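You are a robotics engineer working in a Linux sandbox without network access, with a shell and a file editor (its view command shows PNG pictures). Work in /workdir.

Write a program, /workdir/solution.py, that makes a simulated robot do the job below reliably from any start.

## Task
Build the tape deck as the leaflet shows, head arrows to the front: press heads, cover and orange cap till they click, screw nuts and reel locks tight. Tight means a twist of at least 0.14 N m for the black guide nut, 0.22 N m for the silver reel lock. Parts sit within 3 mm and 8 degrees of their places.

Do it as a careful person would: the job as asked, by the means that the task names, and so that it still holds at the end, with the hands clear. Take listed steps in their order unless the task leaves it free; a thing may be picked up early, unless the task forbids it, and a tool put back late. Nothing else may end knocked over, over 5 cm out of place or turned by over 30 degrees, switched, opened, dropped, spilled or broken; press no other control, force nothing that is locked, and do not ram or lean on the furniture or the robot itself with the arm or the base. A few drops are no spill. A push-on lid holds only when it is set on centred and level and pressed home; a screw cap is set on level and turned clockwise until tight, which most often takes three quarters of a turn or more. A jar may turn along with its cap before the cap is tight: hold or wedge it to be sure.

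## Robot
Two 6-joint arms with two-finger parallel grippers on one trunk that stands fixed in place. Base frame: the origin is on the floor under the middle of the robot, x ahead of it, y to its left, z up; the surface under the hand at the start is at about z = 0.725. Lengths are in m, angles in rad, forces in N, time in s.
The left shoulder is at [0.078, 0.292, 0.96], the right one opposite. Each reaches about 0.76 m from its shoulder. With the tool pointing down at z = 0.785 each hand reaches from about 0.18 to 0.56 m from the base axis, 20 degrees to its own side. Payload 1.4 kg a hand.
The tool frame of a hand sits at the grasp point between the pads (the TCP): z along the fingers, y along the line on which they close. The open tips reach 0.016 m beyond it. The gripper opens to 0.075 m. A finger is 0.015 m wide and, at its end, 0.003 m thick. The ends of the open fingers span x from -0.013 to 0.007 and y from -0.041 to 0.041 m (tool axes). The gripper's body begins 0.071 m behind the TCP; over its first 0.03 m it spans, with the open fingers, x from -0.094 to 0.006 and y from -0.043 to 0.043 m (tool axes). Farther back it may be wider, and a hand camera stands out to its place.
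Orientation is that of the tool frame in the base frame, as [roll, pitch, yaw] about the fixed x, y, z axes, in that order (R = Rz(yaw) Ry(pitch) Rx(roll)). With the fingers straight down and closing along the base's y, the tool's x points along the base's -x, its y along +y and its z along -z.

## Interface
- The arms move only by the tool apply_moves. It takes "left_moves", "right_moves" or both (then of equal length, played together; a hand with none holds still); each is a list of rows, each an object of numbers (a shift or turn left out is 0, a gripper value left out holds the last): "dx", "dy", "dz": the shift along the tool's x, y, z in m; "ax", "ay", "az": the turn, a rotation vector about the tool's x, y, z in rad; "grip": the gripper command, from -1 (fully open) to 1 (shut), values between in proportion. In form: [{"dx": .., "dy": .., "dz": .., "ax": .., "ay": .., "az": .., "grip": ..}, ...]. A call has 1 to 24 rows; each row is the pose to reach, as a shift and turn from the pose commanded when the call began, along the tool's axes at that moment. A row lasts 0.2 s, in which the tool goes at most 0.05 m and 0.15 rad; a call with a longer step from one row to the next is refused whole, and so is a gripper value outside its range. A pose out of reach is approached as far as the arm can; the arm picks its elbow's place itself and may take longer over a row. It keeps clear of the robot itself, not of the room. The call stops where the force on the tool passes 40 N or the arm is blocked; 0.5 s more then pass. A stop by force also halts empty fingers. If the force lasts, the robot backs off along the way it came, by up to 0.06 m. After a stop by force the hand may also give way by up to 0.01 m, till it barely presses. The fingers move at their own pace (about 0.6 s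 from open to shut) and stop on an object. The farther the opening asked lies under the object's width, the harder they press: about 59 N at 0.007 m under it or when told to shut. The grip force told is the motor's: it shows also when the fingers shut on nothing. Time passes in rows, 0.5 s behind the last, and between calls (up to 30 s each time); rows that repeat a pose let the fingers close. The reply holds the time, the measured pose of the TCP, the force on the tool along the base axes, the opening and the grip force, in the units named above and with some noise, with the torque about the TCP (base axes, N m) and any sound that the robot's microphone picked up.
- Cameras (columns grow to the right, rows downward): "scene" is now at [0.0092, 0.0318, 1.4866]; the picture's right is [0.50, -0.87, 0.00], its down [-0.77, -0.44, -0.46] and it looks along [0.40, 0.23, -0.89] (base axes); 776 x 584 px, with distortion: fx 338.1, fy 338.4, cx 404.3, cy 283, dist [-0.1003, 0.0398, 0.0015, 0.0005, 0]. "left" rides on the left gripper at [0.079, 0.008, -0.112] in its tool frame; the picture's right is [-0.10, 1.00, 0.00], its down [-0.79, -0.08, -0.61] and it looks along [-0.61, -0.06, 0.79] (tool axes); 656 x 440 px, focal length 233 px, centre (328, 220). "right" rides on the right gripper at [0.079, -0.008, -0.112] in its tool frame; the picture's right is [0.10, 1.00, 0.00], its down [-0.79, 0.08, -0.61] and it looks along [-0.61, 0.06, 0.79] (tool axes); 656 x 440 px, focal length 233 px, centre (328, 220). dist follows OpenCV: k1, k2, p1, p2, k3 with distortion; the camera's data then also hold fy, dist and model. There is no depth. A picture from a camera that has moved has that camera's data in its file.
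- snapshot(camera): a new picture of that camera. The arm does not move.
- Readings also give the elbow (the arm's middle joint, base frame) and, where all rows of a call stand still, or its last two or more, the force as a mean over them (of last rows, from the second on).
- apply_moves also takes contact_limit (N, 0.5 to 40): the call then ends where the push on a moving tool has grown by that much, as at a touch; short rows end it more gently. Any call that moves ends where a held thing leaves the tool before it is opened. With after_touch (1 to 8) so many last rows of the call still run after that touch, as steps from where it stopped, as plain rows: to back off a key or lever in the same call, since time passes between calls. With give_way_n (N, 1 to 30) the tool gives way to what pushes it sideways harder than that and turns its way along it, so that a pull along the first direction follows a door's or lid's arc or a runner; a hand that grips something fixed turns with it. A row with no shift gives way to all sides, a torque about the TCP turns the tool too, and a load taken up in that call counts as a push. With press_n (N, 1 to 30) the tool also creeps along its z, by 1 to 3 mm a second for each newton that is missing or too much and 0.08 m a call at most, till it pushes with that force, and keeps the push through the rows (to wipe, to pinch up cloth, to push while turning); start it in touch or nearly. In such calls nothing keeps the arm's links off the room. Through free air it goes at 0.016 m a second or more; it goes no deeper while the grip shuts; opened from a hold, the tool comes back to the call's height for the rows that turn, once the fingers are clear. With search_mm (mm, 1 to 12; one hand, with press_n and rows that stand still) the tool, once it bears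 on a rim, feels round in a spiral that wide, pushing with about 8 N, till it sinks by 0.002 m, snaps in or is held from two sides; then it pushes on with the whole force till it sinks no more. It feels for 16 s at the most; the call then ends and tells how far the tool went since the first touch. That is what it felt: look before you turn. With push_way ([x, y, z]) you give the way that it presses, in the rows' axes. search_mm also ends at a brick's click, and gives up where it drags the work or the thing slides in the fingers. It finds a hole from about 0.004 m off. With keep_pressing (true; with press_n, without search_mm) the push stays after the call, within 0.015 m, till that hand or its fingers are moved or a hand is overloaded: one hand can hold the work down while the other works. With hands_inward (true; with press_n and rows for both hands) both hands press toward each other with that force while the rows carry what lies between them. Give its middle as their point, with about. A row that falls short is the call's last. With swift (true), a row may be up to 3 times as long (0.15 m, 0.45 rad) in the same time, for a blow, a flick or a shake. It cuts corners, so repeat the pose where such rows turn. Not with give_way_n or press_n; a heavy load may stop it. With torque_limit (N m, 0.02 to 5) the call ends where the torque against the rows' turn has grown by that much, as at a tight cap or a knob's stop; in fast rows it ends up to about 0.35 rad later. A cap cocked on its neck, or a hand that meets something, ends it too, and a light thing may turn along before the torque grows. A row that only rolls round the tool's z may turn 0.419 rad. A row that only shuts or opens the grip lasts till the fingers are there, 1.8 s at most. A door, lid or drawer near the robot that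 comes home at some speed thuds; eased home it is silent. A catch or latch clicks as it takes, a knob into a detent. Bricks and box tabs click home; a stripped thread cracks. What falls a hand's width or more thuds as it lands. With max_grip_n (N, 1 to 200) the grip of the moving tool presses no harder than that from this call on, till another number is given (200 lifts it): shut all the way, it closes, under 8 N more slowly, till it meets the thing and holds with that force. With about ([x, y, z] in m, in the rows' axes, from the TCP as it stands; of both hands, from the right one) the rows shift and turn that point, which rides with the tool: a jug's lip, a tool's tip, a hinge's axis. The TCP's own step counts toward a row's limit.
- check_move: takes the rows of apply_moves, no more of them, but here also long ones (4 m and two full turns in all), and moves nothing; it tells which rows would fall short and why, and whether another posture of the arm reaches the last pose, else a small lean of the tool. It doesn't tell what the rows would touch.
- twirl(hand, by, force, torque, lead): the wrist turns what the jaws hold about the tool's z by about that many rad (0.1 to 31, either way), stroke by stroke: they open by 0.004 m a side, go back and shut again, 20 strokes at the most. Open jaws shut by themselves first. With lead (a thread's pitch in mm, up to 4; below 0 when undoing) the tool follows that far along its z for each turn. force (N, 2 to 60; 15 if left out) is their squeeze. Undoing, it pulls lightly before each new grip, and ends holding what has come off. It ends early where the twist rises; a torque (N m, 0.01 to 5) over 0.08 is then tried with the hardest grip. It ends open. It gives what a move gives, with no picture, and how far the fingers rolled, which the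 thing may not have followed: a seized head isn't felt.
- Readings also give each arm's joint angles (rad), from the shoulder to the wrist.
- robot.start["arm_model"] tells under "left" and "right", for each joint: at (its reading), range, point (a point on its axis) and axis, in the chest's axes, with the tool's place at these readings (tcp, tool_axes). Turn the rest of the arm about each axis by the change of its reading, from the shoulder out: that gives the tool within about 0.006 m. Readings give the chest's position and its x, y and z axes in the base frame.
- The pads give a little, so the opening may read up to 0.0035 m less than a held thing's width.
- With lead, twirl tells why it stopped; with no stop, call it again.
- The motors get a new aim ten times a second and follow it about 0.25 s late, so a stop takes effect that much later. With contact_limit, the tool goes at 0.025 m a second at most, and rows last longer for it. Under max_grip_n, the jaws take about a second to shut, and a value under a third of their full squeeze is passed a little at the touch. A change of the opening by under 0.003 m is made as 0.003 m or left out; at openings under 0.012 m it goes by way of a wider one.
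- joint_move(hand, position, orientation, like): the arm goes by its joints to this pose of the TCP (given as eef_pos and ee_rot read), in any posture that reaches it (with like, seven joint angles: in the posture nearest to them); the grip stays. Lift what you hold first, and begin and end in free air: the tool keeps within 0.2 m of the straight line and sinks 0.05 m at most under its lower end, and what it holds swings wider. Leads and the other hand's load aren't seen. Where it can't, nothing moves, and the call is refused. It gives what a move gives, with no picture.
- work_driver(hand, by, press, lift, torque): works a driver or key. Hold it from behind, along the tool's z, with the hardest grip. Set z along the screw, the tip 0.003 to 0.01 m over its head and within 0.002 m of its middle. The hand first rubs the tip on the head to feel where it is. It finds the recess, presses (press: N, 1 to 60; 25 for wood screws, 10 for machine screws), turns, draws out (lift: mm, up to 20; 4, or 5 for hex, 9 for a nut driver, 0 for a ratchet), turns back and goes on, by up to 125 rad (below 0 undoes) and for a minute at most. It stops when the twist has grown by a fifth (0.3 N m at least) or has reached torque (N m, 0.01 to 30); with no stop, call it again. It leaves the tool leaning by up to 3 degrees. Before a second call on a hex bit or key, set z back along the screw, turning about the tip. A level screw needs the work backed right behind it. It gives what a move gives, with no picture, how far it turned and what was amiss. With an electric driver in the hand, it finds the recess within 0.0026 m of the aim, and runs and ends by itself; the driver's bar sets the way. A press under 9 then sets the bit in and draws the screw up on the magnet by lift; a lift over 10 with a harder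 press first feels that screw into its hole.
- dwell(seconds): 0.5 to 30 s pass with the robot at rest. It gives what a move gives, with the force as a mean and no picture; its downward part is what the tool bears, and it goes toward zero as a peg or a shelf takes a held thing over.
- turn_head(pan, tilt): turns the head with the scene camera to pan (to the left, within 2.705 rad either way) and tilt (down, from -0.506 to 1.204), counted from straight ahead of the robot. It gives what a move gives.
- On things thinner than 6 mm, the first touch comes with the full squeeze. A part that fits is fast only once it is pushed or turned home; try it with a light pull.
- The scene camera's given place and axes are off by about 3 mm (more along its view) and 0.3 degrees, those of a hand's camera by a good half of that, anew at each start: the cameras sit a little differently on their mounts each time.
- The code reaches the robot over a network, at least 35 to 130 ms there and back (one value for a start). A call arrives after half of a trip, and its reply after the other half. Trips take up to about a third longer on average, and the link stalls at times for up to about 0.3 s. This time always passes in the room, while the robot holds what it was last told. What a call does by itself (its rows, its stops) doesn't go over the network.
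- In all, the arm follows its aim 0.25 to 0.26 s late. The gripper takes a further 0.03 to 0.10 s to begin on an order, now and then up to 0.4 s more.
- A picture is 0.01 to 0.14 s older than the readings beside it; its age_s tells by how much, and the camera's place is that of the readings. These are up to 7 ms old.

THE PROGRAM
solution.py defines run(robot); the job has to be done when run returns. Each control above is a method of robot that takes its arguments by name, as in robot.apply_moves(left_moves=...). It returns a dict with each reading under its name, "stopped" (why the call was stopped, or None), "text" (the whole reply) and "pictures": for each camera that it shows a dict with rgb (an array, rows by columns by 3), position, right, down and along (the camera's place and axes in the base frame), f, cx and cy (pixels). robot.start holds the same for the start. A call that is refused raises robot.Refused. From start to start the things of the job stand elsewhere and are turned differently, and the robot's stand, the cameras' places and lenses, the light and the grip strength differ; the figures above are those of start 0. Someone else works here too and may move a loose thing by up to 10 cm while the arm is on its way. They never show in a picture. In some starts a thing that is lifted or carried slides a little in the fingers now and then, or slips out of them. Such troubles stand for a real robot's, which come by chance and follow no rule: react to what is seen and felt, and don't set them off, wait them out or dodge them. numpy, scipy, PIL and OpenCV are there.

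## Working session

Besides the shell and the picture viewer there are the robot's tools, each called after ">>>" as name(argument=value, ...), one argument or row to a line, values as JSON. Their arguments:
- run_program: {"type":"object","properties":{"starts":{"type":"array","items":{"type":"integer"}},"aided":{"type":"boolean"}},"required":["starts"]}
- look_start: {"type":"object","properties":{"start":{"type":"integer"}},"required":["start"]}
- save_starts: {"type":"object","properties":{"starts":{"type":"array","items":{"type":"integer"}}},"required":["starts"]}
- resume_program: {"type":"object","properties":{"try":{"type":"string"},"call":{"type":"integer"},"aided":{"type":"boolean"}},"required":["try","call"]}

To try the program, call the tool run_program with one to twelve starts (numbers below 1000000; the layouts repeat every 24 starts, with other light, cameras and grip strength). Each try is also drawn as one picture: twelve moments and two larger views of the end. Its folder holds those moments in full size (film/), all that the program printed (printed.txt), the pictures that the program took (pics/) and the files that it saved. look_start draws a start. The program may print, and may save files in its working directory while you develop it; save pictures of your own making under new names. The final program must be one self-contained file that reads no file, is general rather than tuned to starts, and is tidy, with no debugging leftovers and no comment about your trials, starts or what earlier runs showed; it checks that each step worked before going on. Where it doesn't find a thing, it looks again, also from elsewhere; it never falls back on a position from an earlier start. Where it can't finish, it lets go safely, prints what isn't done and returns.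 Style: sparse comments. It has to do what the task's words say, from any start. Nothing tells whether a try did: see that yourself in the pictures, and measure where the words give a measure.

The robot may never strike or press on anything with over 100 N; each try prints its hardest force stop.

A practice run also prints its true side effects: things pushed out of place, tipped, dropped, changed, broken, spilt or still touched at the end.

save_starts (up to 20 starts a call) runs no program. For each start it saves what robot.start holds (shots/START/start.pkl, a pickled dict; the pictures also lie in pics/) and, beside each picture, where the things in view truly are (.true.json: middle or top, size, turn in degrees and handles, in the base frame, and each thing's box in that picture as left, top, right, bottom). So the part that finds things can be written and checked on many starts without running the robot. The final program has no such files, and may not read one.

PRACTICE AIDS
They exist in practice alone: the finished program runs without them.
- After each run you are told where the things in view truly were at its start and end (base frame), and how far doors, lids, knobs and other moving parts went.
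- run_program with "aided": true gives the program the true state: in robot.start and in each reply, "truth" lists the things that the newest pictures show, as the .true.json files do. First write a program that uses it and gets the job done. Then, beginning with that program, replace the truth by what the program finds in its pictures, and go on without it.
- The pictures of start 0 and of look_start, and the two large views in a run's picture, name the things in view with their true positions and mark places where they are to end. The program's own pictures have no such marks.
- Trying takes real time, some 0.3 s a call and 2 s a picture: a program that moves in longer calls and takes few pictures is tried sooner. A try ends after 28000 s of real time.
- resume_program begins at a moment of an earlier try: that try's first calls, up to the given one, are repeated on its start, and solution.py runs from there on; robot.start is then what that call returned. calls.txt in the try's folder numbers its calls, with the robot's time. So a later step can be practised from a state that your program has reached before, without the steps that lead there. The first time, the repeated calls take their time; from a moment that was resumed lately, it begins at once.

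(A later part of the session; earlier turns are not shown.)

>>> run_program(
  starts=[7,12,13,9,0,1,3,2],
  aided=true,
)

```text
start 7: the program ran to its end; ended at 289 s after 159 calls; force stops 0; side effects: none; picture: runs/011_start7/film.png
truly, at the start (base frame, m): bare tape deck middle [0.51, 0.27, 0.784], turned -90.0 degrees; brass spacer middle [0.322, 0.658, 0.73], turned 99.0 degrees; guide roller middle [0.356, 0.542, 0.733], turned -62.0 degrees; brass spacer middle [0.305, -0.128, 0.73], turned -46.0 degrees; guide roller middle [0.317, 0.062, 0.733], turned 118.0 degrees; capstan sleeve middle [0.453, 0.058, 0.748], turned -90.0 degrees; rubber pinch roller middle [0.464, 0.007, 0.744], turned -87.0 degrees; full silver reel middle [0.605, 0.538, 0.748], turned -90.0 degrees; empty gold reel middle [0.605, 0.002, 0.748], turned -90.0 degrees; black guide nut middle [0.398, 0.591, 0.743], turned -90.0 degrees; silver reel lock middle [0.456, 0.602, 0.744], turned 125.0 degrees; black guide nut middle [0.398, -0.051, 0.743], turned -90.0 degrees; silver reel lock middle [0.455, -0.052, 0.744], turned -90.0 degrees; black erase head middle [0.51, 0.537, 0.747], turned -78.0 degrees; red record head middle [0.513, 0.605, 0.747], turned 164.0 degrees; green playback head middle [0.51, 0.485, 0.747], turned -82.0 degrees
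truly, at the end (base frame, m): bare tape deck middle [0.51, 0.27, 0.784], turned -90.0 degrees; brass spacer middle [0.322, 0.658, 0.73], turned 99.0 degrees; guide roller middle [0.356, 0.542, 0.733], turned -62.0 degrees; brass spacer middle [0.305, -0.128, 0.73], turned -46.0 degrees; guide roller middle [0.317, 0.062, 0.733], turned 118.0 degrees; capstan sleeve middle [0.453, 0.058, 0.748], turned -90.0 degrees; rubber pinch roller middle [0.464, 0.007, 0.744], turned -87.0 degrees; full silver reel middle [0.605, 0.538, 0.748], turned -90.0 degrees; empty gold reel middle [0.605, 0.002, 0.748], turned -90.0 degrees; black guide nut middle [0.398, 0.591, 0.743], turned -90.0 degrees; silver reel lock middle [0.456, 0.602, 0.744], turned 125.0 degrees; black guide nut middle [0.398, -0.051, 0.743], turned -90.0 degrees; silver reel lock middle [0.455, -0.052, 0.744], turned -90.0 degrees; head cover middle [0.44, 0.3, 0.807], turned -90.0 degrees; orange roller cap middle [0.453, 0.51, 0.743], turned -90.0 degrees

start 12: the program ran to its end; ended at 327 s after 178 calls; force stops 0; side effects: none; picture: runs/011_start12/film.png
truly, at the start (base frame, m): bare tape deck middle [0.51, 0.27, 0.784], turned -90.0 degrees; brass spacer middle [0.372, 0.52, 0.742], turned -153.0 degrees; guide roller middle [0.32, 0.623, 0.733], turned 146.0 degrees; brass spacer middle [0.327, -0.117, 0.73], turned 52.0 degrees; guide roller middle [0.3, 0.007, 0.733], turned -112.0 degrees; capstan sleeve middle [0.464, 0.044, 0.748], turned 38.0 degrees; rubber pinch roller middle [0.453, 0.007, 0.744], turned -90.0 degrees; full silver reel middle [0.605, 0.538, 0.748], turned -90.0 degrees; empty gold reel middle [0.605, 0.002, 0.748], turned -90.0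 degrees; black guide nut middle [0.398, 0.591, 0.743], turned -90.0 degrees; silver reel lock middle [0.455, 0.592, 0.744], turned -90.0 degrees; black guide nut middle [0.398, -0.051, 0.743], turned -90.0 degrees; silver reel lock middle [0.455, -0.052, 0.744], turned -90.0 degrees; black erase head middle [0.51, 0.537, 0.747], turned -78.0 degrees; red record head middle [0.51, 0.589, 0.747], turned -105.0 degrees; green playback head middle [0.51, 0.485, 0.747], turned -82.0 degrees
truly, at the end (base frame, m): bare tape deck middle [0.51, 0.27, 0.784], turned -90.0 degrees; brass spacer middle [0.372, 0.52, 0.742], turned -153.0 degrees; guide roller middle [0.32, 0.623, 0.733], turned 146.0 degrees; brass spacer middle [0.327, -0.117, 0.73], turned 52.0 degrees; guide roller middle [0.3, 0.007, 0.733], turned -112.0 degrees; capstan sleeve middle [0.452, 0.214, 0.804], turned 113.0 degrees; rubber pinch roller middle [0.453, 0.007, 0.744], turned -90.0 degrees; full silver reel middle [0.605, 0.538, 0.748], turned -90.0 degrees; empty gold reel middle [0.605, 0.002, 0.748], turned -90.0 degrees; black guide nut middle [0.398, 0.591, 0.743], turned -90.0 degrees; silver reel lock middle [0.455, 0.592, 0.744], turned -90.0 degrees; black guide nut middle [0.398, -0.051, 0.743], turned -90.0 degrees; silver reel lock middle [0.455, -0.052, 0.744], turned -90.0 degrees; black erase head middle [0.51, 0.537, 0.747], turned -78.0 degrees; red record head middle [0.51, 0.589, 0.747], turned -105.0 degrees; green playback head middle [0.51, 0.485, 0.747], turned -82.0 degrees
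setback 5 it is not between the fingers
setback 5 it is not between the fingers
setback 6 it does not go on
setback 6 there is no way to take hold of it

start 13: the program ran to its end; ended at 470 s after 245 calls; force stops 0; side effects: none; picture: runs/011_start13/film.png
truly, at the start (base frame, m): bare tape deck middle [0.51, 0.27, 0.784], turned -90.0 degrees; brass spacer middle [0.308, 0.64, 0.73], turned 87.0 degrees; guide roller middle [0.315, 0.443, 0.733], turned -134.0 degrees; brass spacer middle [0.365, -0.095, 0.73], turned 75.0 degrees; guide roller middle [0.352, 0.074, 0.733], turned 160.0 degrees; capstan sleeve middle [0.453, 0.058, 0.748], turned -90.0 degrees; rubber pinch roller middle [0.453, 0.007, 0.744], turned -90.0 degrees; full silver reel middle [0.605, 0.538, 0.748], turned -90.0 degrees; empty gold reel middle [0.605, 0.002, 0.748], turned -90.0 degrees; black guide nut middle [0.398, 0.591, 0.743], turned -90.0 degrees; silver reel lock middle [0.455, 0.592, 0.744], turned -90.0 degrees; black guide nut middle [0.398, -0.051, 0.743], turned -90.0 degrees; silver reel lock middle [0.455, -0.052, 0.744], turned -90.0 degrees; black erase head middle [0.51, 0.537, 0.747], turned -78.0 degrees; red record head middle [0.51, 0.589, 0.747], turned -105.0 degrees; green playback head middle [0.51, 0.485, 0.747], turned -82.0 degrees
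truly, at the end (base frame, m): bare tape deck middle [0.51, 0.27, 0.784], turned -90.0 degrees; brass spacer middle [0.438, 0.399, 0.792], turned 43.0 degrees; guide roller middle [0.438, 0.399, 0.805], turned -179.0 degrees; brass spacer middle [0.365, -0.095, 0.73], turned 75.0 degrees; guide roller middle [0.352, 0.074, 0.733], turned 160.0 degrees; capstan sleeve middle [0.453, 0.058, 0.748], turned -90.0 degrees; rubber pinch roller middle [0.453, 0.007, 0.744], turned -90.0 degrees; full silver reel middle [0.605, 0.538, 0.748], turned -90.0 degrees; empty gold reel middle [0.605, 0.002, 0.748], turned -90.0 degrees; black guide nut middle [0.438, 0.4, 0.82], turned -121.0 degrees; silver reel lock middle [0.455, 0.592, 0.744], turned -90.0 degrees; black guide nut middle [0.291, 0.497, 0.731], turned -91.0 degrees; silver reel lock middle [0.455, -0.052, 0.744], turned -90.0 degrees; black erase head middle [0.51, 0.537, 0.747], turned -78.0 degrees; red record head middle [0.51, 0.589, 0.747], turned -105.0 degrees; green playback head middle [0.51, 0.485, 0.747], turned -82.0 degrees
setback 11 it does not get tight
setback 11 a pose is out of reach

start 9: the program ran to its end; ended at 360 s after 162 calls; force stops 0; side effects: none; picture: runs/011_start9/film.png
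truly, at the start (base frame, m): bare tape deck middle [0.51, 0.32, 0.784], turned -90.0 degrees; brass spacer middle [0.203, 0.603, 0.73], turned 70.0 degrees; guide roller middle [0.33, 0.602, 0.733], turned -5.0 degrees; brass spacer middle [0.371, 0.088, 0.742], turned -132.0 degrees; guide roller middle [0.318, 0.119, 0.733], turned 171.0 degrees; capstan sleeve middle [0.453, 0.108, 0.748], turned -90.0 degrees; rubber pinch roller middle [0.453, 0.057, 0.744], turned -90.0 degrees; full silver reel middle [0.605, 0.588, 0.748], turned -90.0 degrees; empty gold reel middle [0.605, 0.052, 0.748], turned -90.0 degrees; black guide nut middle [0.398, 0.641, 0.743], turned -90.0 degrees; silver reel lock middle [0.455, 0.642, 0.744], turned -90.0 degrees; black guide nut middle [0.398, -0.001, 0.743], turned -90.0 degrees; silver reel lock middle [0.455, -0.002, 0.744], turned -90.0 degrees; black erase head middle [0.51, 0.587, 0.747], turned -78.0 degrees; red record head middle [0.51, 0.624, 0.747], turned 175.0 degrees; green playback head middle [0.51, 0.535, 0.747], turned -82.0 degrees
truly, at the end (base frame, m): bare tape deck middle [0.51, 0.32, 0.784], turned -90.0 degrees; guide roller middle [0.33, 0.602, 0.733], turned -5.0 degrees; brass spacer middle [0.371, 0.088, 0.742], turned -132.0 degrees; guide roller middle [0.318, 0.119, 0.733], turned 171.0 degrees; capstan sleeve middle [0.453, 0.108, 0.748], turned -90.0 degrees; rubber pinch roller middle [0.453, 0.057, 0.744], turned -90.0 degrees; full silver reel middle [0.555, 0.403, 0.81], turned -119.0 degrees; empty gold reel middle [0.605, 0.052, 0.748], turned -90.0 degrees; black guide nut middle [0.398, 0.641, 0.743], turned -90.0 degrees; silver reel lock middle [0.555, 0.403, 0.828],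 turned -132.0 degrees; black guide nut middle [0.398, -0.001, 0.743], turned -90.0 degrees; silver reel lock middle [0.455, -0.002, 0.744], turned -90.0 degrees; black erase head middle [0.51, 0.587, 0.747], turned -78.0 degrees; red record head middle [0.51, 0.624, 0.747], turned 175.0 degrees; green playback head middle [0.51, 0.535, 0.747], turned -82.0 degrees; head cover middle [0.511, 0.052, 0.751], turned -90.0 degrees

start 0: the program ran to its end; ended at 295 s after 156 calls; force stops 0; side effects: none; picture: runs/011_start0/film.png
truly, at the start (base frame, m): bare tape deck middle [0.51, 0.27, 0.784], turned -90.0 degrees; brass spacer middle [0.293, 0.45, 0.73], turned -158.0 degrees; guide roller middle [0.316, 0.558, 0.733], turned -145.0 degrees; brass spacer middle [0.324, 0.001, 0.73], turned -128.0 degrees; guide roller middle [0.309, -0.069, 0.733], turned 176.0 degrees; capstan sleeve middle [0.453, 0.058, 0.748], turned -90.0 degrees; rubber pinch roller middle [0.453, 0.007, 0.744], turned -90.0 degrees; full silver reel middle [0.605, 0.538, 0.748], turned -90.0 degrees; empty gold reel middle [0.605, 0.002, 0.748], turned -90.0 degrees; black guide nut middle [0.386, 0.584, 0.743], turned 160.0 degrees; silver reel lock middle [0.455, 0.592, 0.744], turned -90.0 degrees; black guide nut middle [0.398, -0.051, 0.743], turned -90.0 degrees; silver reel lock middle [0.455, -0.052, 0.744], turned -90.0 degrees; black erase head middle [0.51, 0.537, 0.747], turned -78.0 degrees; red record head middle [0.51, 0.589, 0.747], turned -105.0 degrees; green playback head middle [0.51, 0.485, 0.747], turned -82.0 degrees
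truly, at the end (base frame, m): bare tape deck middle [0.51, 0.27, 0.784], turned -90.0 degrees; brass spacer middle [0.293, 0.45, 0.73], turned -158.0 degrees; guide roller middle [0.438, 0.14, 0.805], turned 139.0 degrees; guide roller middle [0.252, 0.11, 0.733], turned -177.0 degrees; capstan sleeve middle [0.453, 0.058, 0.748], turned -90.0 degrees; rubber pinch roller middle [0.453, 0.007, 0.744], turned -90.0 degrees; full silver reel middle [0.605, 0.538, 0.748], turned -90.0 degrees; empty gold reel middle [0.605, 0.002, 0.748], turned -90.0 degrees; black guide nut middle [0.386, 0.584, 0.743], turned 160.0 degrees; silver reel lock middle [0.455, 0.592, 0.744], turned -90.0 degrees; black guide nut middle [0.291, 0.203, 0.731], turned -44.0 degrees; silver reel lock middle [0.455, -0.052, 0.744], turned -90.0 degrees; black erase head middle [0.51, 0.537, 0.747], turned -78.0 degrees; red record head middle [0.51, 0.589, 0.747], turned -105.0 degrees; green playback head middle [0.51, 0.485, 0.747], turned -82.0 degrees; head cover middle [0.511, 0.002, 0.751], turned -90.0 degrees
setback 10 it is not between the fingers
setback 12 a pose is out of reach
setback 12 a pose is out of reach

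start 1: the program ran to its end; ended at 525 s after 262 calls; force stops 0; side effects: none; picture: runs/011_start1/film.png
truly, at the start (base frame, m): bare tape deck middle [0.51, 0.27, 0.784], turned -90.0 degrees; brass spacer middle [0.376, 0.509, 0.742], turned 116.0 degrees; guide roller middle [0.319, 0.615, 0.733], turned -6.0 degrees; brass spacer middle [0.408, -0.009, 0.742], turned -150.0 degrees; guide roller middle [0.324, -0.045, 0.733], turned -148.0 degrees; capstan sleeve middle [0.453, 0.058, 0.748], turned -90.0 degrees; rubber pinch roller middle [0.453, 0.007, 0.744], turned -90.0 degrees; full silver reel middle [0.605, 0.538, 0.748], turned -90.0 degrees; empty gold reel middle [0.605, 0.002, 0.748], turned -90.0 degrees; black guide nut middle [0.398, 0.591, 0.743], turned -90.0 degrees; silver reel lock middle [0.455, 0.592, 0.744], turned -90.0 degrees; black guide nut middle [0.398, -0.051, 0.743], turned -90.0 degrees; silver reel lock middle [0.455, -0.052, 0.744], turned -90.0 degrees; black erase head middle [0.499, 0.538, 0.747], turned 1.0 degrees; red record head middle [0.51, 0.589, 0.747], turned -105.0 degrees; green playback head middle [0.51, 0.485, 0.747], turned -82.0 degrees
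truly, at the end (base frame, m): bare tape deck middle [0.51, 0.27, 0.784], turned -90.0 degrees; brass spacer middle [0.376, 0.509, 0.742], turned 116.0 degrees; guide roller middle [0.319, 0.615, 0.733], turned -6.0 degrees; brass spacer middle [0.408, -0.009, 0.742], turned -150.0 degrees; guide roller middle [0.324, -0.045, 0.733], turned -148.0 degrees; capstan sleeve middle [0.453, 0.058, 0.748], turned -90.0 degrees; rubber pinch roller middle [0.453, 0.007, 0.744], turned -90.0 degrees; full silver reel middle [0.605, 0.538, 0.748], turned -90.0 degrees; empty gold reel middle [0.555, 0.187, 0.81], turned -71.0 degrees; black guide nut middle [0.398, 0.591, 0.743], turned -90.0 degrees; silver reel lock middle [0.29, 0.099, 0.732], turned -150.0 degrees; black guide nut middle [0.398, -0.051, 0.743], turned -90.0 degrees; silver reel lock middle [0.555, 0.187, 0.828], turned -103.0 degrees; black erase head middle [0.499, 0.538, 0.747], turned 1.0 degrees; red record head middle [0.51, 0.589, 0.747], turned -105.0 degrees; green playback head middle [0.51, 0.485, 0.747], turned -82.0 degrees
setback 16 it does not get tight
setback 16 it does not go on

start 3: the program ran to its end; ended at 399 s after 226 calls; force stops 2, the hardest at 42 N; side effects: none; picture: runs/011_start3/film.png
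truly, at the start (base frame, m): bare tape deck middle [0.51, 0.27, 0.784], turned -90.0 degrees; brass spacer middle [0.359, 0.599, 0.73], turned 143.0 degrees; guide roller middle [0.315, 0.643, 0.733], turned 24.0 degrees; brass spacer middle [0.374, 0.057, 0.742], turned 159.0 degrees; guide roller middle [0.342, -0.031, 0.733], turned -35.0 degrees; capstan sleeve middle [0.655, 0.094, 0.748], turned 96.0 degrees; rubber pinch roller middle [0.453, 0.007, 0.744], turned -90.0 degrees; full silver reel middle [0.605, 0.538, 0.748], turned -90.0 degrees; empty gold reel middle [0.605, 0.002, 0.748], turned -90.0 degrees; black guide nut middle [0.398, 0.591, 0.743], turned -90.0 degrees; silver reel lock middle [0.455, 0.592, 0.744], turned -90.0 degrees; black guide nut middle [0.407, -0.041, 0.743], turned -105.0 degrees; silver reel lock middle [0.455, -0.052, 0.744], turned -90.0 degrees; black erase head middle [0.51, 0.537, 0.747], turned -78.0 degrees; red record head middle [0.51, 0.589, 0.747], turned -105.0 degrees; green playback head middle [0.505, 0.472, 0.747], turned 89.0 degrees
truly, at the end (base frame, m): bare tape deck middle [0.51, 0.27, 0.784], turned -90.0 degrees; guide roller middle [0.315, 0.643, 0.733], turned 24.0 degrees; brass spacer middle [0.374, 0.057, 0.742], turned 159.0 degrees; guide roller middle [0.342, -0.031, 0.733], turned -35.0 degrees; capstan sleeve middle [0.655, 0.094, 0.748], turned 96.0 degrees; rubber pinch roller middle [0.424, 0.206, 0.804], turned 28.0 degrees; full silver reel middle [0.605, 0.538, 0.748], turned -90.0 degrees; empty gold reel middle [0.605, 0.002, 0.748], turned -90.0 degrees; black guide nut middle [0.407, -0.041, 0.743], turned -105.0 degrees; silver reel lock middle [0.455, -0.052, 0.744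], turned -90.0 degrees; head cover middle [0.511, 0.002, 0.751], turned -90.0 degrees; orange roller cap middle [0.312, 0.093, 0.731], turned -128.0 degrees; red synth plug middle [0.4, -0.126, 0.744], turned 0.0 degrees; red synth plug middle [0.437, -0.126, 0.744], turned 0.0 degrees; tape deck parts board middle [0.52, 0.27, 0.731], turned -90.0 degrees; blue synth plug middle [0.474, -0.126, 0.744], turned 0.0 degrees
setback 4 there is no way to take hold of it
setback 4 there is no way to take hold of it
setback 6 stopped in row 8 (left hand): the force on the tool passed i
setback 6 it is not between the fingers
.recover()
                                         ~~~~~~~~~~~^^
  File "solution.py", line 1593, in recover
    self.release(max(arm.jaws, 40))
    ~~~~~~~~~~~~^^^^^^^^^^^^^^^^^^^
  File "solution.py", line 1424, in release
    self.go()
    ~~~~~~~^^
  File "solution.py", line 1232, in go
    raise Setback(stopped)
<run_path>.Setback: stopped in row 4 (left hand): the force on the tool passed its limit at 42 N (the readings are from after the stop); the commanded pose is now the measured one

start 2: the program ran to its end; ended at 286 s after 139 calls; force stops 0; side effects: none; picture: runs/011_start2/film.png
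truly, at the start (base frame, m): bare tape deck middle [0.51, 0.27, 0.784], turned -90.0 degrees; brass spacer middle [0.408, 0.706, 0.73], turned 107.0 degrees; guide roller middle [0.348, 0.506, 0.738], turned 94.0 degrees; brass spacer middle [0.314, 0.059, 0.73], turned 112.0 degrees; guide roller middle [0.352, -0.111, 0.733], turned 88.0 degrees; capstan sleeve middle [0.453, 0.058, 0.748], turned -90.0 degrees; rubber pinch roller middle [0.453, 0.007, 0.744], turned -90.0 degrees; full silver reel middle [0.605, 0.538, 0.748], turned -90.0 degrees; empty gold reel middle [0.605, 0.002, 0.748], turned -90.0 degrees; black guide nut middle [0.398, 0.591, 0.743], turned -90.0 degrees; silver reel lock middle [0.455, 0.592, 0.744], turned -90.0 degrees; black guide nut middle [0.398, -0.051, 0.743], turned -90.0 degrees; silver reel lock middle [0.455, -0.052, 0.744], turned -90.0 degrees; black erase head middle [0.51, 0.537, 0.747], turned -78.0 degrees; red record head middle [0.51, 0.589, 0.747], turned -105.0 degrees; green playback head middle [0.51, 0.485, 0.747], turned -82.0 degrees
truly, at the end (base frame, m): bare tape deck middle [0.51, 0.27, 0.784], turned -90.0 degrees; brass spacer middle [0.439, 0.4, 0.792], turned 78.0 degrees; guide roller middle [0.348, 0.506, 0.738], turned 94.0 degrees; brass spacer middle [0.314, 0.059, 0.73], turned 112.0 degrees; guide roller middle [0.352, -0.111, 0.733], turned 88.0 degrees; capstan sleeve middle [0.453, 0.058, 0.748], turned -90.0 degrees; rubber pinch roller middle [0.453, 0.007, 0.744], turned -90.0 degrees; full silver reel middle [0.605, 0.538, 0.748], turned -90.0 degrees; empty gold reel middle [0.605, 0.002, 0.748], turned -90.0 degrees; black guide nut middle [0.398, 0.591, 0.743], turned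 -90.0 degrees; silver reel lock middle [0.455, 0.592, 0.744], turned -90.0 degrees; black guide nut middle [0.398, -0.051, 0.743], turned -90.0 degrees; silver reel lock middle [0.455, -0.052, 0.744], turned -90.0 degrees; black erase head middle [0.51, 0.537, 0.747], turned -78.0 degrees; red record head middle [0.332, 0.568, 0.736], turned -54.0 degrees; green playback head middle [0.51, 0.485, 0.747], turned -82.0 degrees
setback 9 there is no way to take hold of it
setback 9 there is no way to take hold of it
setback 1 stopped in row 13 (left hand): the arm was blocked; the comm
setback 1 it does not keep still
```

```bash
cd /workdir; grep -v "look survey\|look start" runs/011_start7/out.txt | cut -c1-200 | grep -v "look hover\|look pick\|look above"| head -120
```

```text
0 layout 7
24 SURVEY [] head cover 0.98 [511.  -7. 751.] t0; empty gold reel 0.85 [608.  -6. 751.] t0; silver reel lock 0.93 [455. -60. 744.] t0; green playback head 0.95 [510. 490. 747.] t0; full silver reel 0.
24 == 0 black erase head clock 78.0 cpu 22.8
26  inspect 0.81 moved [ 4.  -7.   0.3] true-est [-0.5  0.3 -1.3] yaw 0 tilt 0/0 [('capstan sleeve', 0.32)]
26  plan True [514. 534. 748.] pitch 5.03 take 29.8 36.0 [ 28.  71. -49. -30.  -2. -16.] place 32.6 36.0 [  5.  33.   7. -49.  -1.  -4.]
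34   load 0.84 change [0.3 0.5 2. ] true-est [-0.7  0.8 -0.9] yaw -0 tilt 2/0 offset 
34  picked 16.8 tool-take [1.74 0.12 3.57]
36   load 0.98 change [ 0.1  0.  -0. ] true-est [ 1.  -0.2 -0.8] yaw -1 tilt 2/0 offset [ 0.   2.2 20.3]
38   load 0.98 change [-0. -0. -0.] true-est [ 0.2 -0.3 -1.1] yaw -1 tilt 1/0 offset [-0.2  0.3  9.6]
39  PECK [0. 0. 0.] depth -0.92 offset [ 1.52 -0.38  6.92] F [ 0.5 -0.6  4.4]
40    truth peck [ 2.  -0.   6.5] -91 1
42   load 0.98 change [ 0.5 -0.1  0. ] true-est [-0.6  0.2 -0.8] yaw -1 tilt 2/1 offset [-0.6 -0.1  9.3]
43  PECK [0. 0. 0.] depth 0.89 offset [0.25 0.51 5.11] F [0.4 0.4 3.9]
44    truth peck [0.  0.  5.5] -91 2
45    !! apply_moves None {'heard': 'snap'}
45  PRESS 20 'snap' [-0.09  0.9   0.11]
49    look after 366 0.87  [ 0.02 -0.38 -0.25]
49  SITS black erase head 1.0 [0.02 0.1  0.75] truth (array([0. , 0. , 0.5]), -1, 1)
49 == 1 red record head clock 119.9 cpu 24.21
51  inspect 0.99 moved [ 3.7 -5.9  0.4] true-est [-0.7 -1.1 -1.1] yaw 1 tilt 0/0 [('green playback head', 0.25), ('capstan sleeve', 0.26)]
51  plan True [517. 604. 748.] pitch 20.0 take 27.8 39.5 [ 37.  67. -42. -41. -17. -52.] place 46.5 39.5 [ -2.  29.  14. -45.  19.  93.]
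55   load 0.85 change [1.3 0.5 0.3] true-est [ 0.1 -0.3 -0.5] yaw -2 tilt 1/1 offset 
55  picked 20.7 tool-take [-0.09  0.31  1.04]
58   load 0.89 change [-0.1  0.  -0.2] true-est [ 0.5 -0.6 -0.9] yaw -2 tilt 1/1 offset [ 0.6  2.5 20.4]
60   load 0.84 change [-0.  -0.   0.1] true-est [ 0.3 -0.3 -0.3] yaw -2 tilt 1/0 offset [ 1.8  0.3 10.8]
62   load 0.8 change [0. 0. 0.] true-est [ 0.1 -0.2 -1. ] yaw -2 tilt 1/1 offset [-0.1  0.3  9.5]
63  PECK [0. 0. 0.] depth -0.37 offset [ 0.39 -1.78  6.37] F [-2.8  0.5  4.2]
64    truth peck [ 1.  -1.   6.5] -92 1
66   load 0.83 change [0.  0.4 0. ] true-est [ 0.2 -0.3  0.1] yaw -2 tilt 1/1 offset [ 0.8  0.2 10.4]
68   load 0.81 change [-0. -0. -0.] true-est [ 0.2 -0.3 -0.1] yaw -1 tilt 0/0 offset [0.8 1.3 9.6]
70   load 0.83 change [-0. -0. -0.] true-est [ 0.7 -0.6 -0.4] yaw -1 tilt 0/0 offset [0.3 1.6 9.8]
72   load 0.79 change [-0.   0.1 -0. ] true-est [ 0.4 -0.8 -0.1] yaw -1 tilt 1/0 offset [0.6 0.8 9.6]
73  PECK [0. 0. 0.] depth 0.12 offset [ 1.09 -0.45  5.88] F [1.5 0.  4.3]
74    truth peck [ 2.  -0.   5.5] -91 0
75  PRESS 20 '' [0.78 0.81 5.71]
76  PRESS 32 '' [1.62 0.7  5.77]
78   load 0.75 change [0.  0.1 0. ] true-est [ 0.1 -0.8 -0.5] yaw -0 tilt 1/1 offset [-0.1  0.8  8. ]
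80   load 0.79 change [ 0. -0.  0.] true-est [ 0.5 -1.2 -0.4] yaw -0 tilt 1/0 offset [0.5 2.1 8.9]
82   load 0.74 change [ 0.  0. -0.] true-est [ 0.7 -0.7 -0. ] yaw -0 tilt 1/0 offset [0.3 2.8 9.5]
84   load 0.81 change [-0. -0. -0.] true-est [ 0.7 -0.3 -0.8] yaw -0 tilt 1/0 offset [ 1.3  2.3 11.3]
85  PECK [0.  1.3 0. ] depth 0.4 offset [1.38 1.27 5.6 ] F [1.7 0.7 4.1]
86    truth peck [2.  1.  5.5] -90 1
87  PRESS 20 '' [1.1  1.88 5.82]
88  PRESS 32 '' [0.53 1.73 5.47]
90   load 0.75 change [-0.  -0.6 -0. ] true-est [ 0.6 -0.7 -0.9] yaw -0 tilt 1/0 offset [ 0.5 -0.3  9.4]
92   load 0.76 change [-0. -0. -0.] true-est [ 0.1 -0.5 -0.5] yaw 0 tilt 2/0 offset [ 0.9 -0.5 10. ]
94   load 0.78 change [ 0. -0.  0.] true-est [ 0.  -0.3 -0.5] yaw -0 tilt 1/0 offset [ 1.  -0.7 10. ]
96   load 0.74 change [0.  0.1 0. ] true-est [ 0.7  0.1 -1. ] yaw -0 tilt 2/0 offset [ 0.3 -1.1  9.5]
97  PECK [-0.  -1.3  0. ] depth 0.54 offset [-0.58  0.32  5.46] F [0.2 0.8 3.5]
98    truth peck [ 0.  -0.   5.5] -90 1
99    !! apply_moves None {'heard': 'snap'}
99  PRESS 20 'snap' [-1.07  0.18  0.31]
103    look after 221 0.82  [ 0.17 -0.02 -0.18]
103  SITS red record head 0.98 [-0.03 -0.03  1.2 ] truth (array([ 0. , -0. ,  0.5]), 0, 1)
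103 == 2 green playback head clock 199.2 cpu 26.06
105  inspect 0.84 moved [ 2.9 -6.6  0.3] true-est [ 0.3 -0.3 -0.3] yaw -0 tilt 0/0 []
105  plan True [513. 483. 747.] pitch 0.02 take 22.94 39.5 [ 29.  61. -27. -37.  -1.  71.] place 36.15 39.5 [  3.  30.  15. -48.  -0.  88.]
111   load 0.97 change [-0.6 -1.  -0.2] true-est [ 0.  -0.2  0.7] yaw 1 tilt 0/0 offset 
111  picked 20.7 tool-take [0.93 0.24 0.34]
113   load 0.92 change [-0.   0.  -0.1] true-est [ 0.7 -0.5 -0.4] yaw 1 tilt 0/0 offset [ 0.4  0.5 20.8]
115   load 0.91 change [-0. -0.  0.] true-est [ 0.8 -0.  -0.7] yaw 1 tilt 1/0 offset [ 1.2  1.  10.2]
117   load 0.92 change [ 0. -0. -0.] true-est [ 0.7 -0.3 -0.9] yaw 1 tilt 1/1 offset [0.3 1.3 9.4]
119   load 0.92 change [-0. -0. -0.] true-est [ 0.5  0.2 -0.1] yaw 1 tilt 1/0 offset [0.6 0.8 9.6]
121   load 0.91 change [0. 0. 0.] true-est [-0.2  0.1 -0.9] yaw 1 tilt 1/1 offset [-0.8  0.8  8.4]
122  PECK [0. 0. 0.] depth 0.01 offset [-1.16 -0.98  5.99] F [-1.5  0.   2.9]
123    truth peck [ 0.  -0.   6.5] -89 1
125   load 0.92 change [-0. -0.  0.] true-est [ 0.2 -0.1 -0.2] yaw 1 tilt 1/1 offset [-0.2  0.1  7.7]
126  PECK [0. 0. 0.] depth 0.17 offset [-1.08  0.13  5.83] F [-0.6  1.1  3.7]
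127    truth peck [ 0.  -0.   6.5] -89 1
128    !! apply_moves None {'heard': 'snap'}
128  PRESS 20 'snap' [-2.13 -0.66  0.09]
132    look after 229 0.82  [ 0.23  0.53 -0.26]
132  SITS green playback head 0.99 [-0.17  0.03  0.83] truth (array([ 0. , -0. ,  0.5]), 1, 0)
132 == 3 head cover clock 239.0 cpu 27.2
135  inspect 0.94 moved [ 3.8 -0.5  2.1]  []
135  plan True [515.  -8. 753.] pitch 20.32 take 32.28 56.0 [-33.  65. -40. -40. -18. -55.] place 40.63 56.0 [  4.  29.  13. -44. -20. -93.]
143   load 0.84 change [ 0.2 -0.8  0.2]  offset 
143  picked 37.2 tool-take [-2.29  4.67  1.37]
145   load 0.89 change [-0. -0. -0.]  offset [ 0.4  1.4 22.5]
147   load 0.91 change [0. 0. 0.]  offset [-2.2  0.5 13.4]
149   load 0.92 change [-0.  0. -0.]  offset [-0.2  0.3 12.9]
150  PECK [0. 0. 0.] depth 6.07 offset [ 0.85 -1.14  2.93] F [-0.3 -0.1  0.8]
152  PRESS 20 '' [-0.22 -2.31  1.3 ]
153    !! apply_moves None {'heard': 'snap'}
153  PRESS 32 'snap' [-0.07 -2.03 -0.05]
157    look after 244 0.69  [ 0.32  0.74 -0.32]
157  SITS head cover 0.92 [-0.07 -0.02  0.52] truth None
159 END 288.5 28.24
```

```bash
cd /workdir && f(){ grep -v "look survey\|look start\|look hover\|look pick\|look above\|look after" runs/$1/out.txt | cut -c1-190 | sed 's/  */ /g'; }; f 011_start12 | awk '!/ load /|| NR<22' ; echo; f 011_start13 | grep -v " load " | head -64
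```

```text
0 layout 12
22 SURVEY [] head cover 0.93 [510. -1. 752.] t0; empty gold reel 0.84 [604. 1. 751.] t0; black erase head 0.94 [507. 543. 748.] t0; full silver reel 0.82 [603. 541. 749.] t0; red record h
22 == 4 capstan sleeve clock 64.6 cpu 18.59
24 inspect 0.67 moved [ 1.2 0.9 -0.6] true-est [0.2 3.1 1. ] yaw 38 tilt 0/0 []
24 plan True [464. 43. 747.] pitch 0.06 take 32.38 24.0 [-37. 66. -38. -28. 1. -50.] place 30.6 30.0 [-13. 46. -12. -33. 1. 1.]
28 load 0.69 change [-0.1 -0. 2. ] true-est [-0.2 4. 1.8] yaw 38 tilt 0/0 offset 
28 picked 12.0 tool-take [ 0.44 -0.44 0.02]
31 load 0.43 change [-0.1 -0.2 0.4] true-est [-2.7 0.5 3.9] yaw 38 tilt 0/1 offset [ 0.8 0.6 35.1]
33 load 0.52 change [-0. 0. -0.] true-est [-3. 1.1 4.1] yaw 38 tilt 1/1 offset [-0.8 0.9 26.9]
35 load 0.52 change [ 0. -0. -0.] true-est [-2.2 1. 4.2] yaw 38 tilt 1/1 offset [-0.6 0. 27.8]
37 load 0.48 change [-0. -0. -0.] true-est [-2.6 0.6 4.4] yaw 38 tilt 1/1 offset [-1.2 -0.6 28.7]
39 load 0.57 change [ 0.1 -0. 0. ] true-est [-2.5 0.8 4.3] yaw 38 tilt 2/0 offset [ 0.8 -0.8 29.7]
40 PECK [0. 0. 0.] depth 5.63 offset [ 2.09 0.08 18.37] F [0.4 0.2 1.2]
41 truth peck [-0.8 -0. 22. ] 113 2
42 lowered [ 2.99 0.62 -0.36] [-2. -0.5 0. ]
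45 SITS capstan sleeve 0.63 [-0.08 -0.17 0.78] truth (array([0., 0., 0.]), -157, 0)
45 == 5 rubber pinch roller clock 97.8 cpu 19.91
47 inspect 0.93 moved [0.6 2. 1. ] true-est [ 1.1 3.1 -0.9] yaw -90 tilt 0/0 [('brass spacer', 0.8)]
47 plan True [452. 6. 745.] pitch 0.07 take 28.96 46.0 [-42. 64. -33. -31. 1. -75.] place 38.91 46.0 [-13. 41. -2. -38. 1. 16.]
49 SETBACK it is not between the fingers
50 == 5 rubber pinch roller clock 109.1 cpu 20.63
52 inspect 0.93 moved [0.9 0.9 0.3] true-est [ 0.2 2.2 -1.2] yaw -90 tilt 0/0 [('brass spacer', 0.74)]
52 plan True [453. 7. 746.] pitch 0.04 take 29.59 46.0 [-42. 65. -33. -31. 1. -75.] place 38.91 46.0 [-13. 41. -2. -38. 1. 16.]
54 SETBACK it is not between the fingers
55 == 6 orange roller cap clock 117.7 cpu 21.35
58 inspect 0.65 moved [-0.5 -2.2 -1.2] []
58 plan True [450. 512. 741.] pitch 0.01 take 24.33 38.0 [ 28. 62. -28. -34. 1. 4.] place 33.06 38.0 [-14. 40. -4. -35. 1. 2.]
66 picked 17.7 tool-take [ 2.92 1.33 -1.58]
78 PECK [0. 0. 0.] depth 7.19 offset [-0.01 -0.24 1.81] F [ 1.4 -0.2 1. ]
80 PRESS 20 '' [ 6.84 -1.07 -18.34]
81 PRESS 32 '' [ 7.45 -1.16 -18.06]
86 PECK [0. 0. 0.] depth 6.71 offset [1.31 0.64 2.29] F [1.7 0.3 0.3]
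88 PRESS 20 '' [ 3.18 -0.42 -13.35]
89 PRESS 32 '' [ 3.75 -1.38 -13.48]
98 PECK [ 1.3 -0.3 0. ] depth 5.32 offset [ 4.3 -0.78 3.68] F [ 4.3 -0.6 -0.3]
100 PRESS 20 '' [10.06 -1.14 -5.68]
101 PRESS 32 '' [ 10.8 -2.47 -11.21]
110 PECK [-1.3 0.3 0. ] depth 5.14 offset [ 3.79 -0.85 3.86] F [ 0.5 -0.4 0.2]
112 PRESS 20 '' [ 12.59 -2.77 -14.12]
113 PRESS 32 '' [ 15.45 -4.03 -20.51]
122 PECK [0.3 1.3 0. ] depth 4.83 offset [1.08 1.97 4.17] F [-0.9 1. 1.6]
124 PRESS 20 '' [ 7.16 -0.78 -12.06]
125 PRESS 32 '' [ 7.06 -0.22 -13.62]
134 PECK [-0.3 -1.3 0. ] depth 3.82 offset [ 0.07 -1.84 5.18] F [-0.2 -0.6 -0.4]
136 PRESS 20 '' [ 7.55 -2.78 -10.14]
137 PRESS 32 '' [ 10.28 -3.74 -11.81]
146 PECK [ 2.5 -0.7 0. ] depth 4.43 offset [ 7.14 -1.96 4.57] F [ 0.7 -0.7 1.3]
148 PRESS 20 '' [11.65 -4.1 -9.35]
149 PRESS 32 '' [ 15.01 -4.84 -14.86]
158 PECK [-2.5 0.7 0. ] depth 7.16 offset [-0.22 0.36 1.84] F [-1.7 -0.3 0.4]
160 PRESS 20 '' [ 3.62 0.2 -4.62]
161 PRESS 32 '' [ 3.5 -1.6 -5.57]
161 SETBACK it does not go on
165 inspect None []
165 == 6 orange roller cap clock 286.5 cpu 25.71
175 SURVEY [] head cover 0.97 [512. 4. 751.] t0; empty gold reel 0.84 [606. 2. 749.] t0; green playback head 0.96 [509. 489. 747.] t0; black erase head 0.94 [507. 543. 748.] t0; full sil
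175 SETBACK there is no way to take hold of it
178 END 326.6 37.06

0 layout 13
19 SURVEY [] head cover 0.96 [505. -4. 752.] t0; red record head 0.95 [507. 591. 748.] t0; black erase head 0.94 [507. 538. 749.] t0; silver reel lock 0.90 [448. -59. 745.] t0; empty gold r
19 == 7 brass spacer clock 53.7 cpu 17.19
21 inspect 0.88 moved [ 5.9 -1.8 1.2] true-est [-4.5 -3.3 -1.7] yaw 87 tilt 0/0 []
21 plan True [307. 641. 731.] pitch 0.02 take 17.1 32.0 [ 53. 58. -18. -39. 1. 7.] place 33.71 32.0 [ 14. 46. -9. -34. 1. 1.]
25 picked 13.4 tool-take [-0.64 1.09 1.36]
30 PECK [0. 0. 0.] depth 5.22 offset [ 1.28 0.49 29.78] F [-0.2 0.3 -0.3]
31 truth peck [ 0.2 -0. 32. ] 43 0
32 lowered [ 1.61 0.42 -1.82] [2.1 0.3 0.3]
35 SITS brass spacer 0.6 [-0.11 -0.26 -1.4 ] truth (array([ 0., -1., -0.]), 133, 0)
35 == 9 guide roller clock 81.7 cpu 18.94
37 inspect 0.78 moved [-0.2 -0.3 -0.2] true-est [-0.3 -0.5 0.2] yaw -134 tilt 0/0 [('silver reel lock', 0.38)]
37 plan True [310. 441. 734.] pitch 0.11 take 21.64 44.0 [ 32. 36. 28. -62. 1. 28.] place 31.01 44.0 [ 14. 45. -10. -33. 1. 1.]
41 picked 24.2 tool-take [-0.11 -0.4 0.46]
46 PECK [0. 0. 0.] depth 8.42 offset [ 1.54 0.23 16.58] F [1.3 0.6 1.3]
47 truth peck [ 0.1 -1. 17. ] -179 1
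48 lowered [ 1.12 0.27 -0.41] [-0.2 -0.5 0. ]
51 SITS guide roller 0.74 [ 0. -0.25 0.42] truth (array([ 0., -1., -0.]), -89, 0)
51 == 11 black guide nut clock 107.3 cpu 20.03
53 inspect 0.74 moved [-0.5 -3. 0.5] true-est [-0.4 -0.7 -0.2] yaw -90 tilt 0/0 [('capstan sleeve', 0.25)]
53 plan True [393. 589. 744.] pitch 0.03 take 23.14 43.0 [ 39. 63. -31. -31. 1. -8.] place 31.49 43.0 [ 14. 44. -12. -30. 1. 1.]
61 picked 24.8 tool-take [1.36 2.47 0.38]
72 PECK [-1.3 4.8 0. ] depth 3.13 offset [-1.05 4.86 5.87] F [2.7 0. 2.5]
73 truth peck [-4.9 3. 10.5] -108 14
82 PECK [0. 0. 0.] depth 0.79 offset [2.74 0.46 8.21] F [9.3 1.8 2.4]
83 truth peck [ 0.1 -2. 9.5] -108 12
92 PECK [0. 0. 0.] depth 2.12 offset [3.1 0.8 6.88] F [-0.9 0.3 1.6]
93 truth peck [ 1.1 -0. 8.5] -108 13
94 STROKE False M [-0.04 -0.13 0.09] F [ 2.8 -1. -0.4] heading -104.97 pads [-2.23 -2.98 13.43] 25.1 
95 truth stroke [ 0. -0. 5.5] 139 0
101 STROKE False M [-0.17 -0.08 0.07] F [4.1 0.3 0.2] heading -104.7 pads [-0.23 1.75 9.11] 24.6 
102 truth stroke [ 0. -0. 5.5] -90 0
108 STROKE False M [ 0.01 -0.16 0.1 ] F [ 4.5 1. -0.5] heading -104.59 pads [-0.33 2.38 9.2 ] 25.1 
109 truth stroke [ 0. -0. 4.5] 41 0
115 STROKE False M [-0.1 -0.1 0.02] F [-3.1 0.2 0.4] heading -104.43 pads [-0.25 0.12 10. ] 24.9 
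116 truth stroke [ 0. -0. 4.5] 173 0
122 STROKE False M [-0.17 -0.23 0.08] F [-5.4 0. 0. ] heading -104.93 pads [-0.45 0.43 8.69] 24.6 
123 truth stroke [ 0. -0. 3.5] -57 0
129 STROKE False M [ 0.01 -0.05 0.13] F [-3.3 -0.8 0.7] heading -104.71 pads [-0.62 2.48 9.31] 25.1 
130 truth stroke [ 0. -0. 2.5] 75 0
136 STROKE False M [-0.04 -0.01 0.12] F [6. 0.9 2. ] heading -104.7 pads [-0.6 1.03 10.33] 24.6 
137 truth stroke [ 0. -0. 2.5] -152 0
143 STROKE False M [-0.09 -0.17 0.07] F [ 1.3 -0.3 0.1] heading -104.4 pads [-0.67 1.95 8.98] 24.9 
144 truth stroke [ 0. -0. 1.5] -22 0
150 STROKE False M [-0.03 -0.15 0.09] F [ 3.9 1.4 -0.2] heading -104.71 pads [-0.62 1.94 9.11] 25.1 
151 truth stroke [ 0. -0. 0.5] 109 0
157 STROKE False M [-0.06 -0.07 0.26] F [3.2 0.4 0.4] heading -103.62 pads [-0.16 0.97 9.41] 24.8 
158 truth stroke [ 0. -0. 0.5] -116 0
163 !! apply_moves stopped in row 15 (left hand): the held thing left the tool; the commanded pose is now the measured one {'stopped in row 15 (left hand)': 'the held thing left the tool;
163 STROKE True M [-0.08 -0.06 0.06] F [-10.7 -2.1 0.1] heading 9.24 pads [18.82 1.47 11.86] 0.0 
164 truth stroke [ 0. -0. 0.5] -118 0
165 twist 2.0 [-0.08 0.03 0.06] [ 0.3 -0.4 0.6] 
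166 twist 2.01 [-0.01 0. 0.05] [ 0.1 -0.1 0.1] 
167 twist 2.0 [ 0. -0.02 0.03] [0.7 0.5 0.9] 
168 twist 1.94 [0. 0.05 0.04] [ 0.9 -0.4 0.5] 
169 twist 2.18 [0.01 0. 0.03] [0.7 0.3 1. ] 
170 twist 2.28 [ 0.02 -0.01 0.08] [-0.6 0.2 0.8] 
171 twist 2.12 [0.05 0.02 0.02] [0.8 0. 0.5] 
172 twist 1.7 [ 0.01 0.02 -0.01] [-0.5 -0.2 0.6] 
173 twist 2.08 [-0.07 0.05 0.05] [7.9 3.3 0. ] 
174 twist 1.94 [-0.02 0.02 0.03] [ 9.2 3.1 -0.5] 
175 twist 2.13 [-0.05 0.03 -0.03] [6.9 2.3 0.4] 
176 twist 2.12 [0. 0.04 0.04] [0.7 0.9 1.7] 
177 truth nottight [ 0. -0. 0.5] -118 0
```

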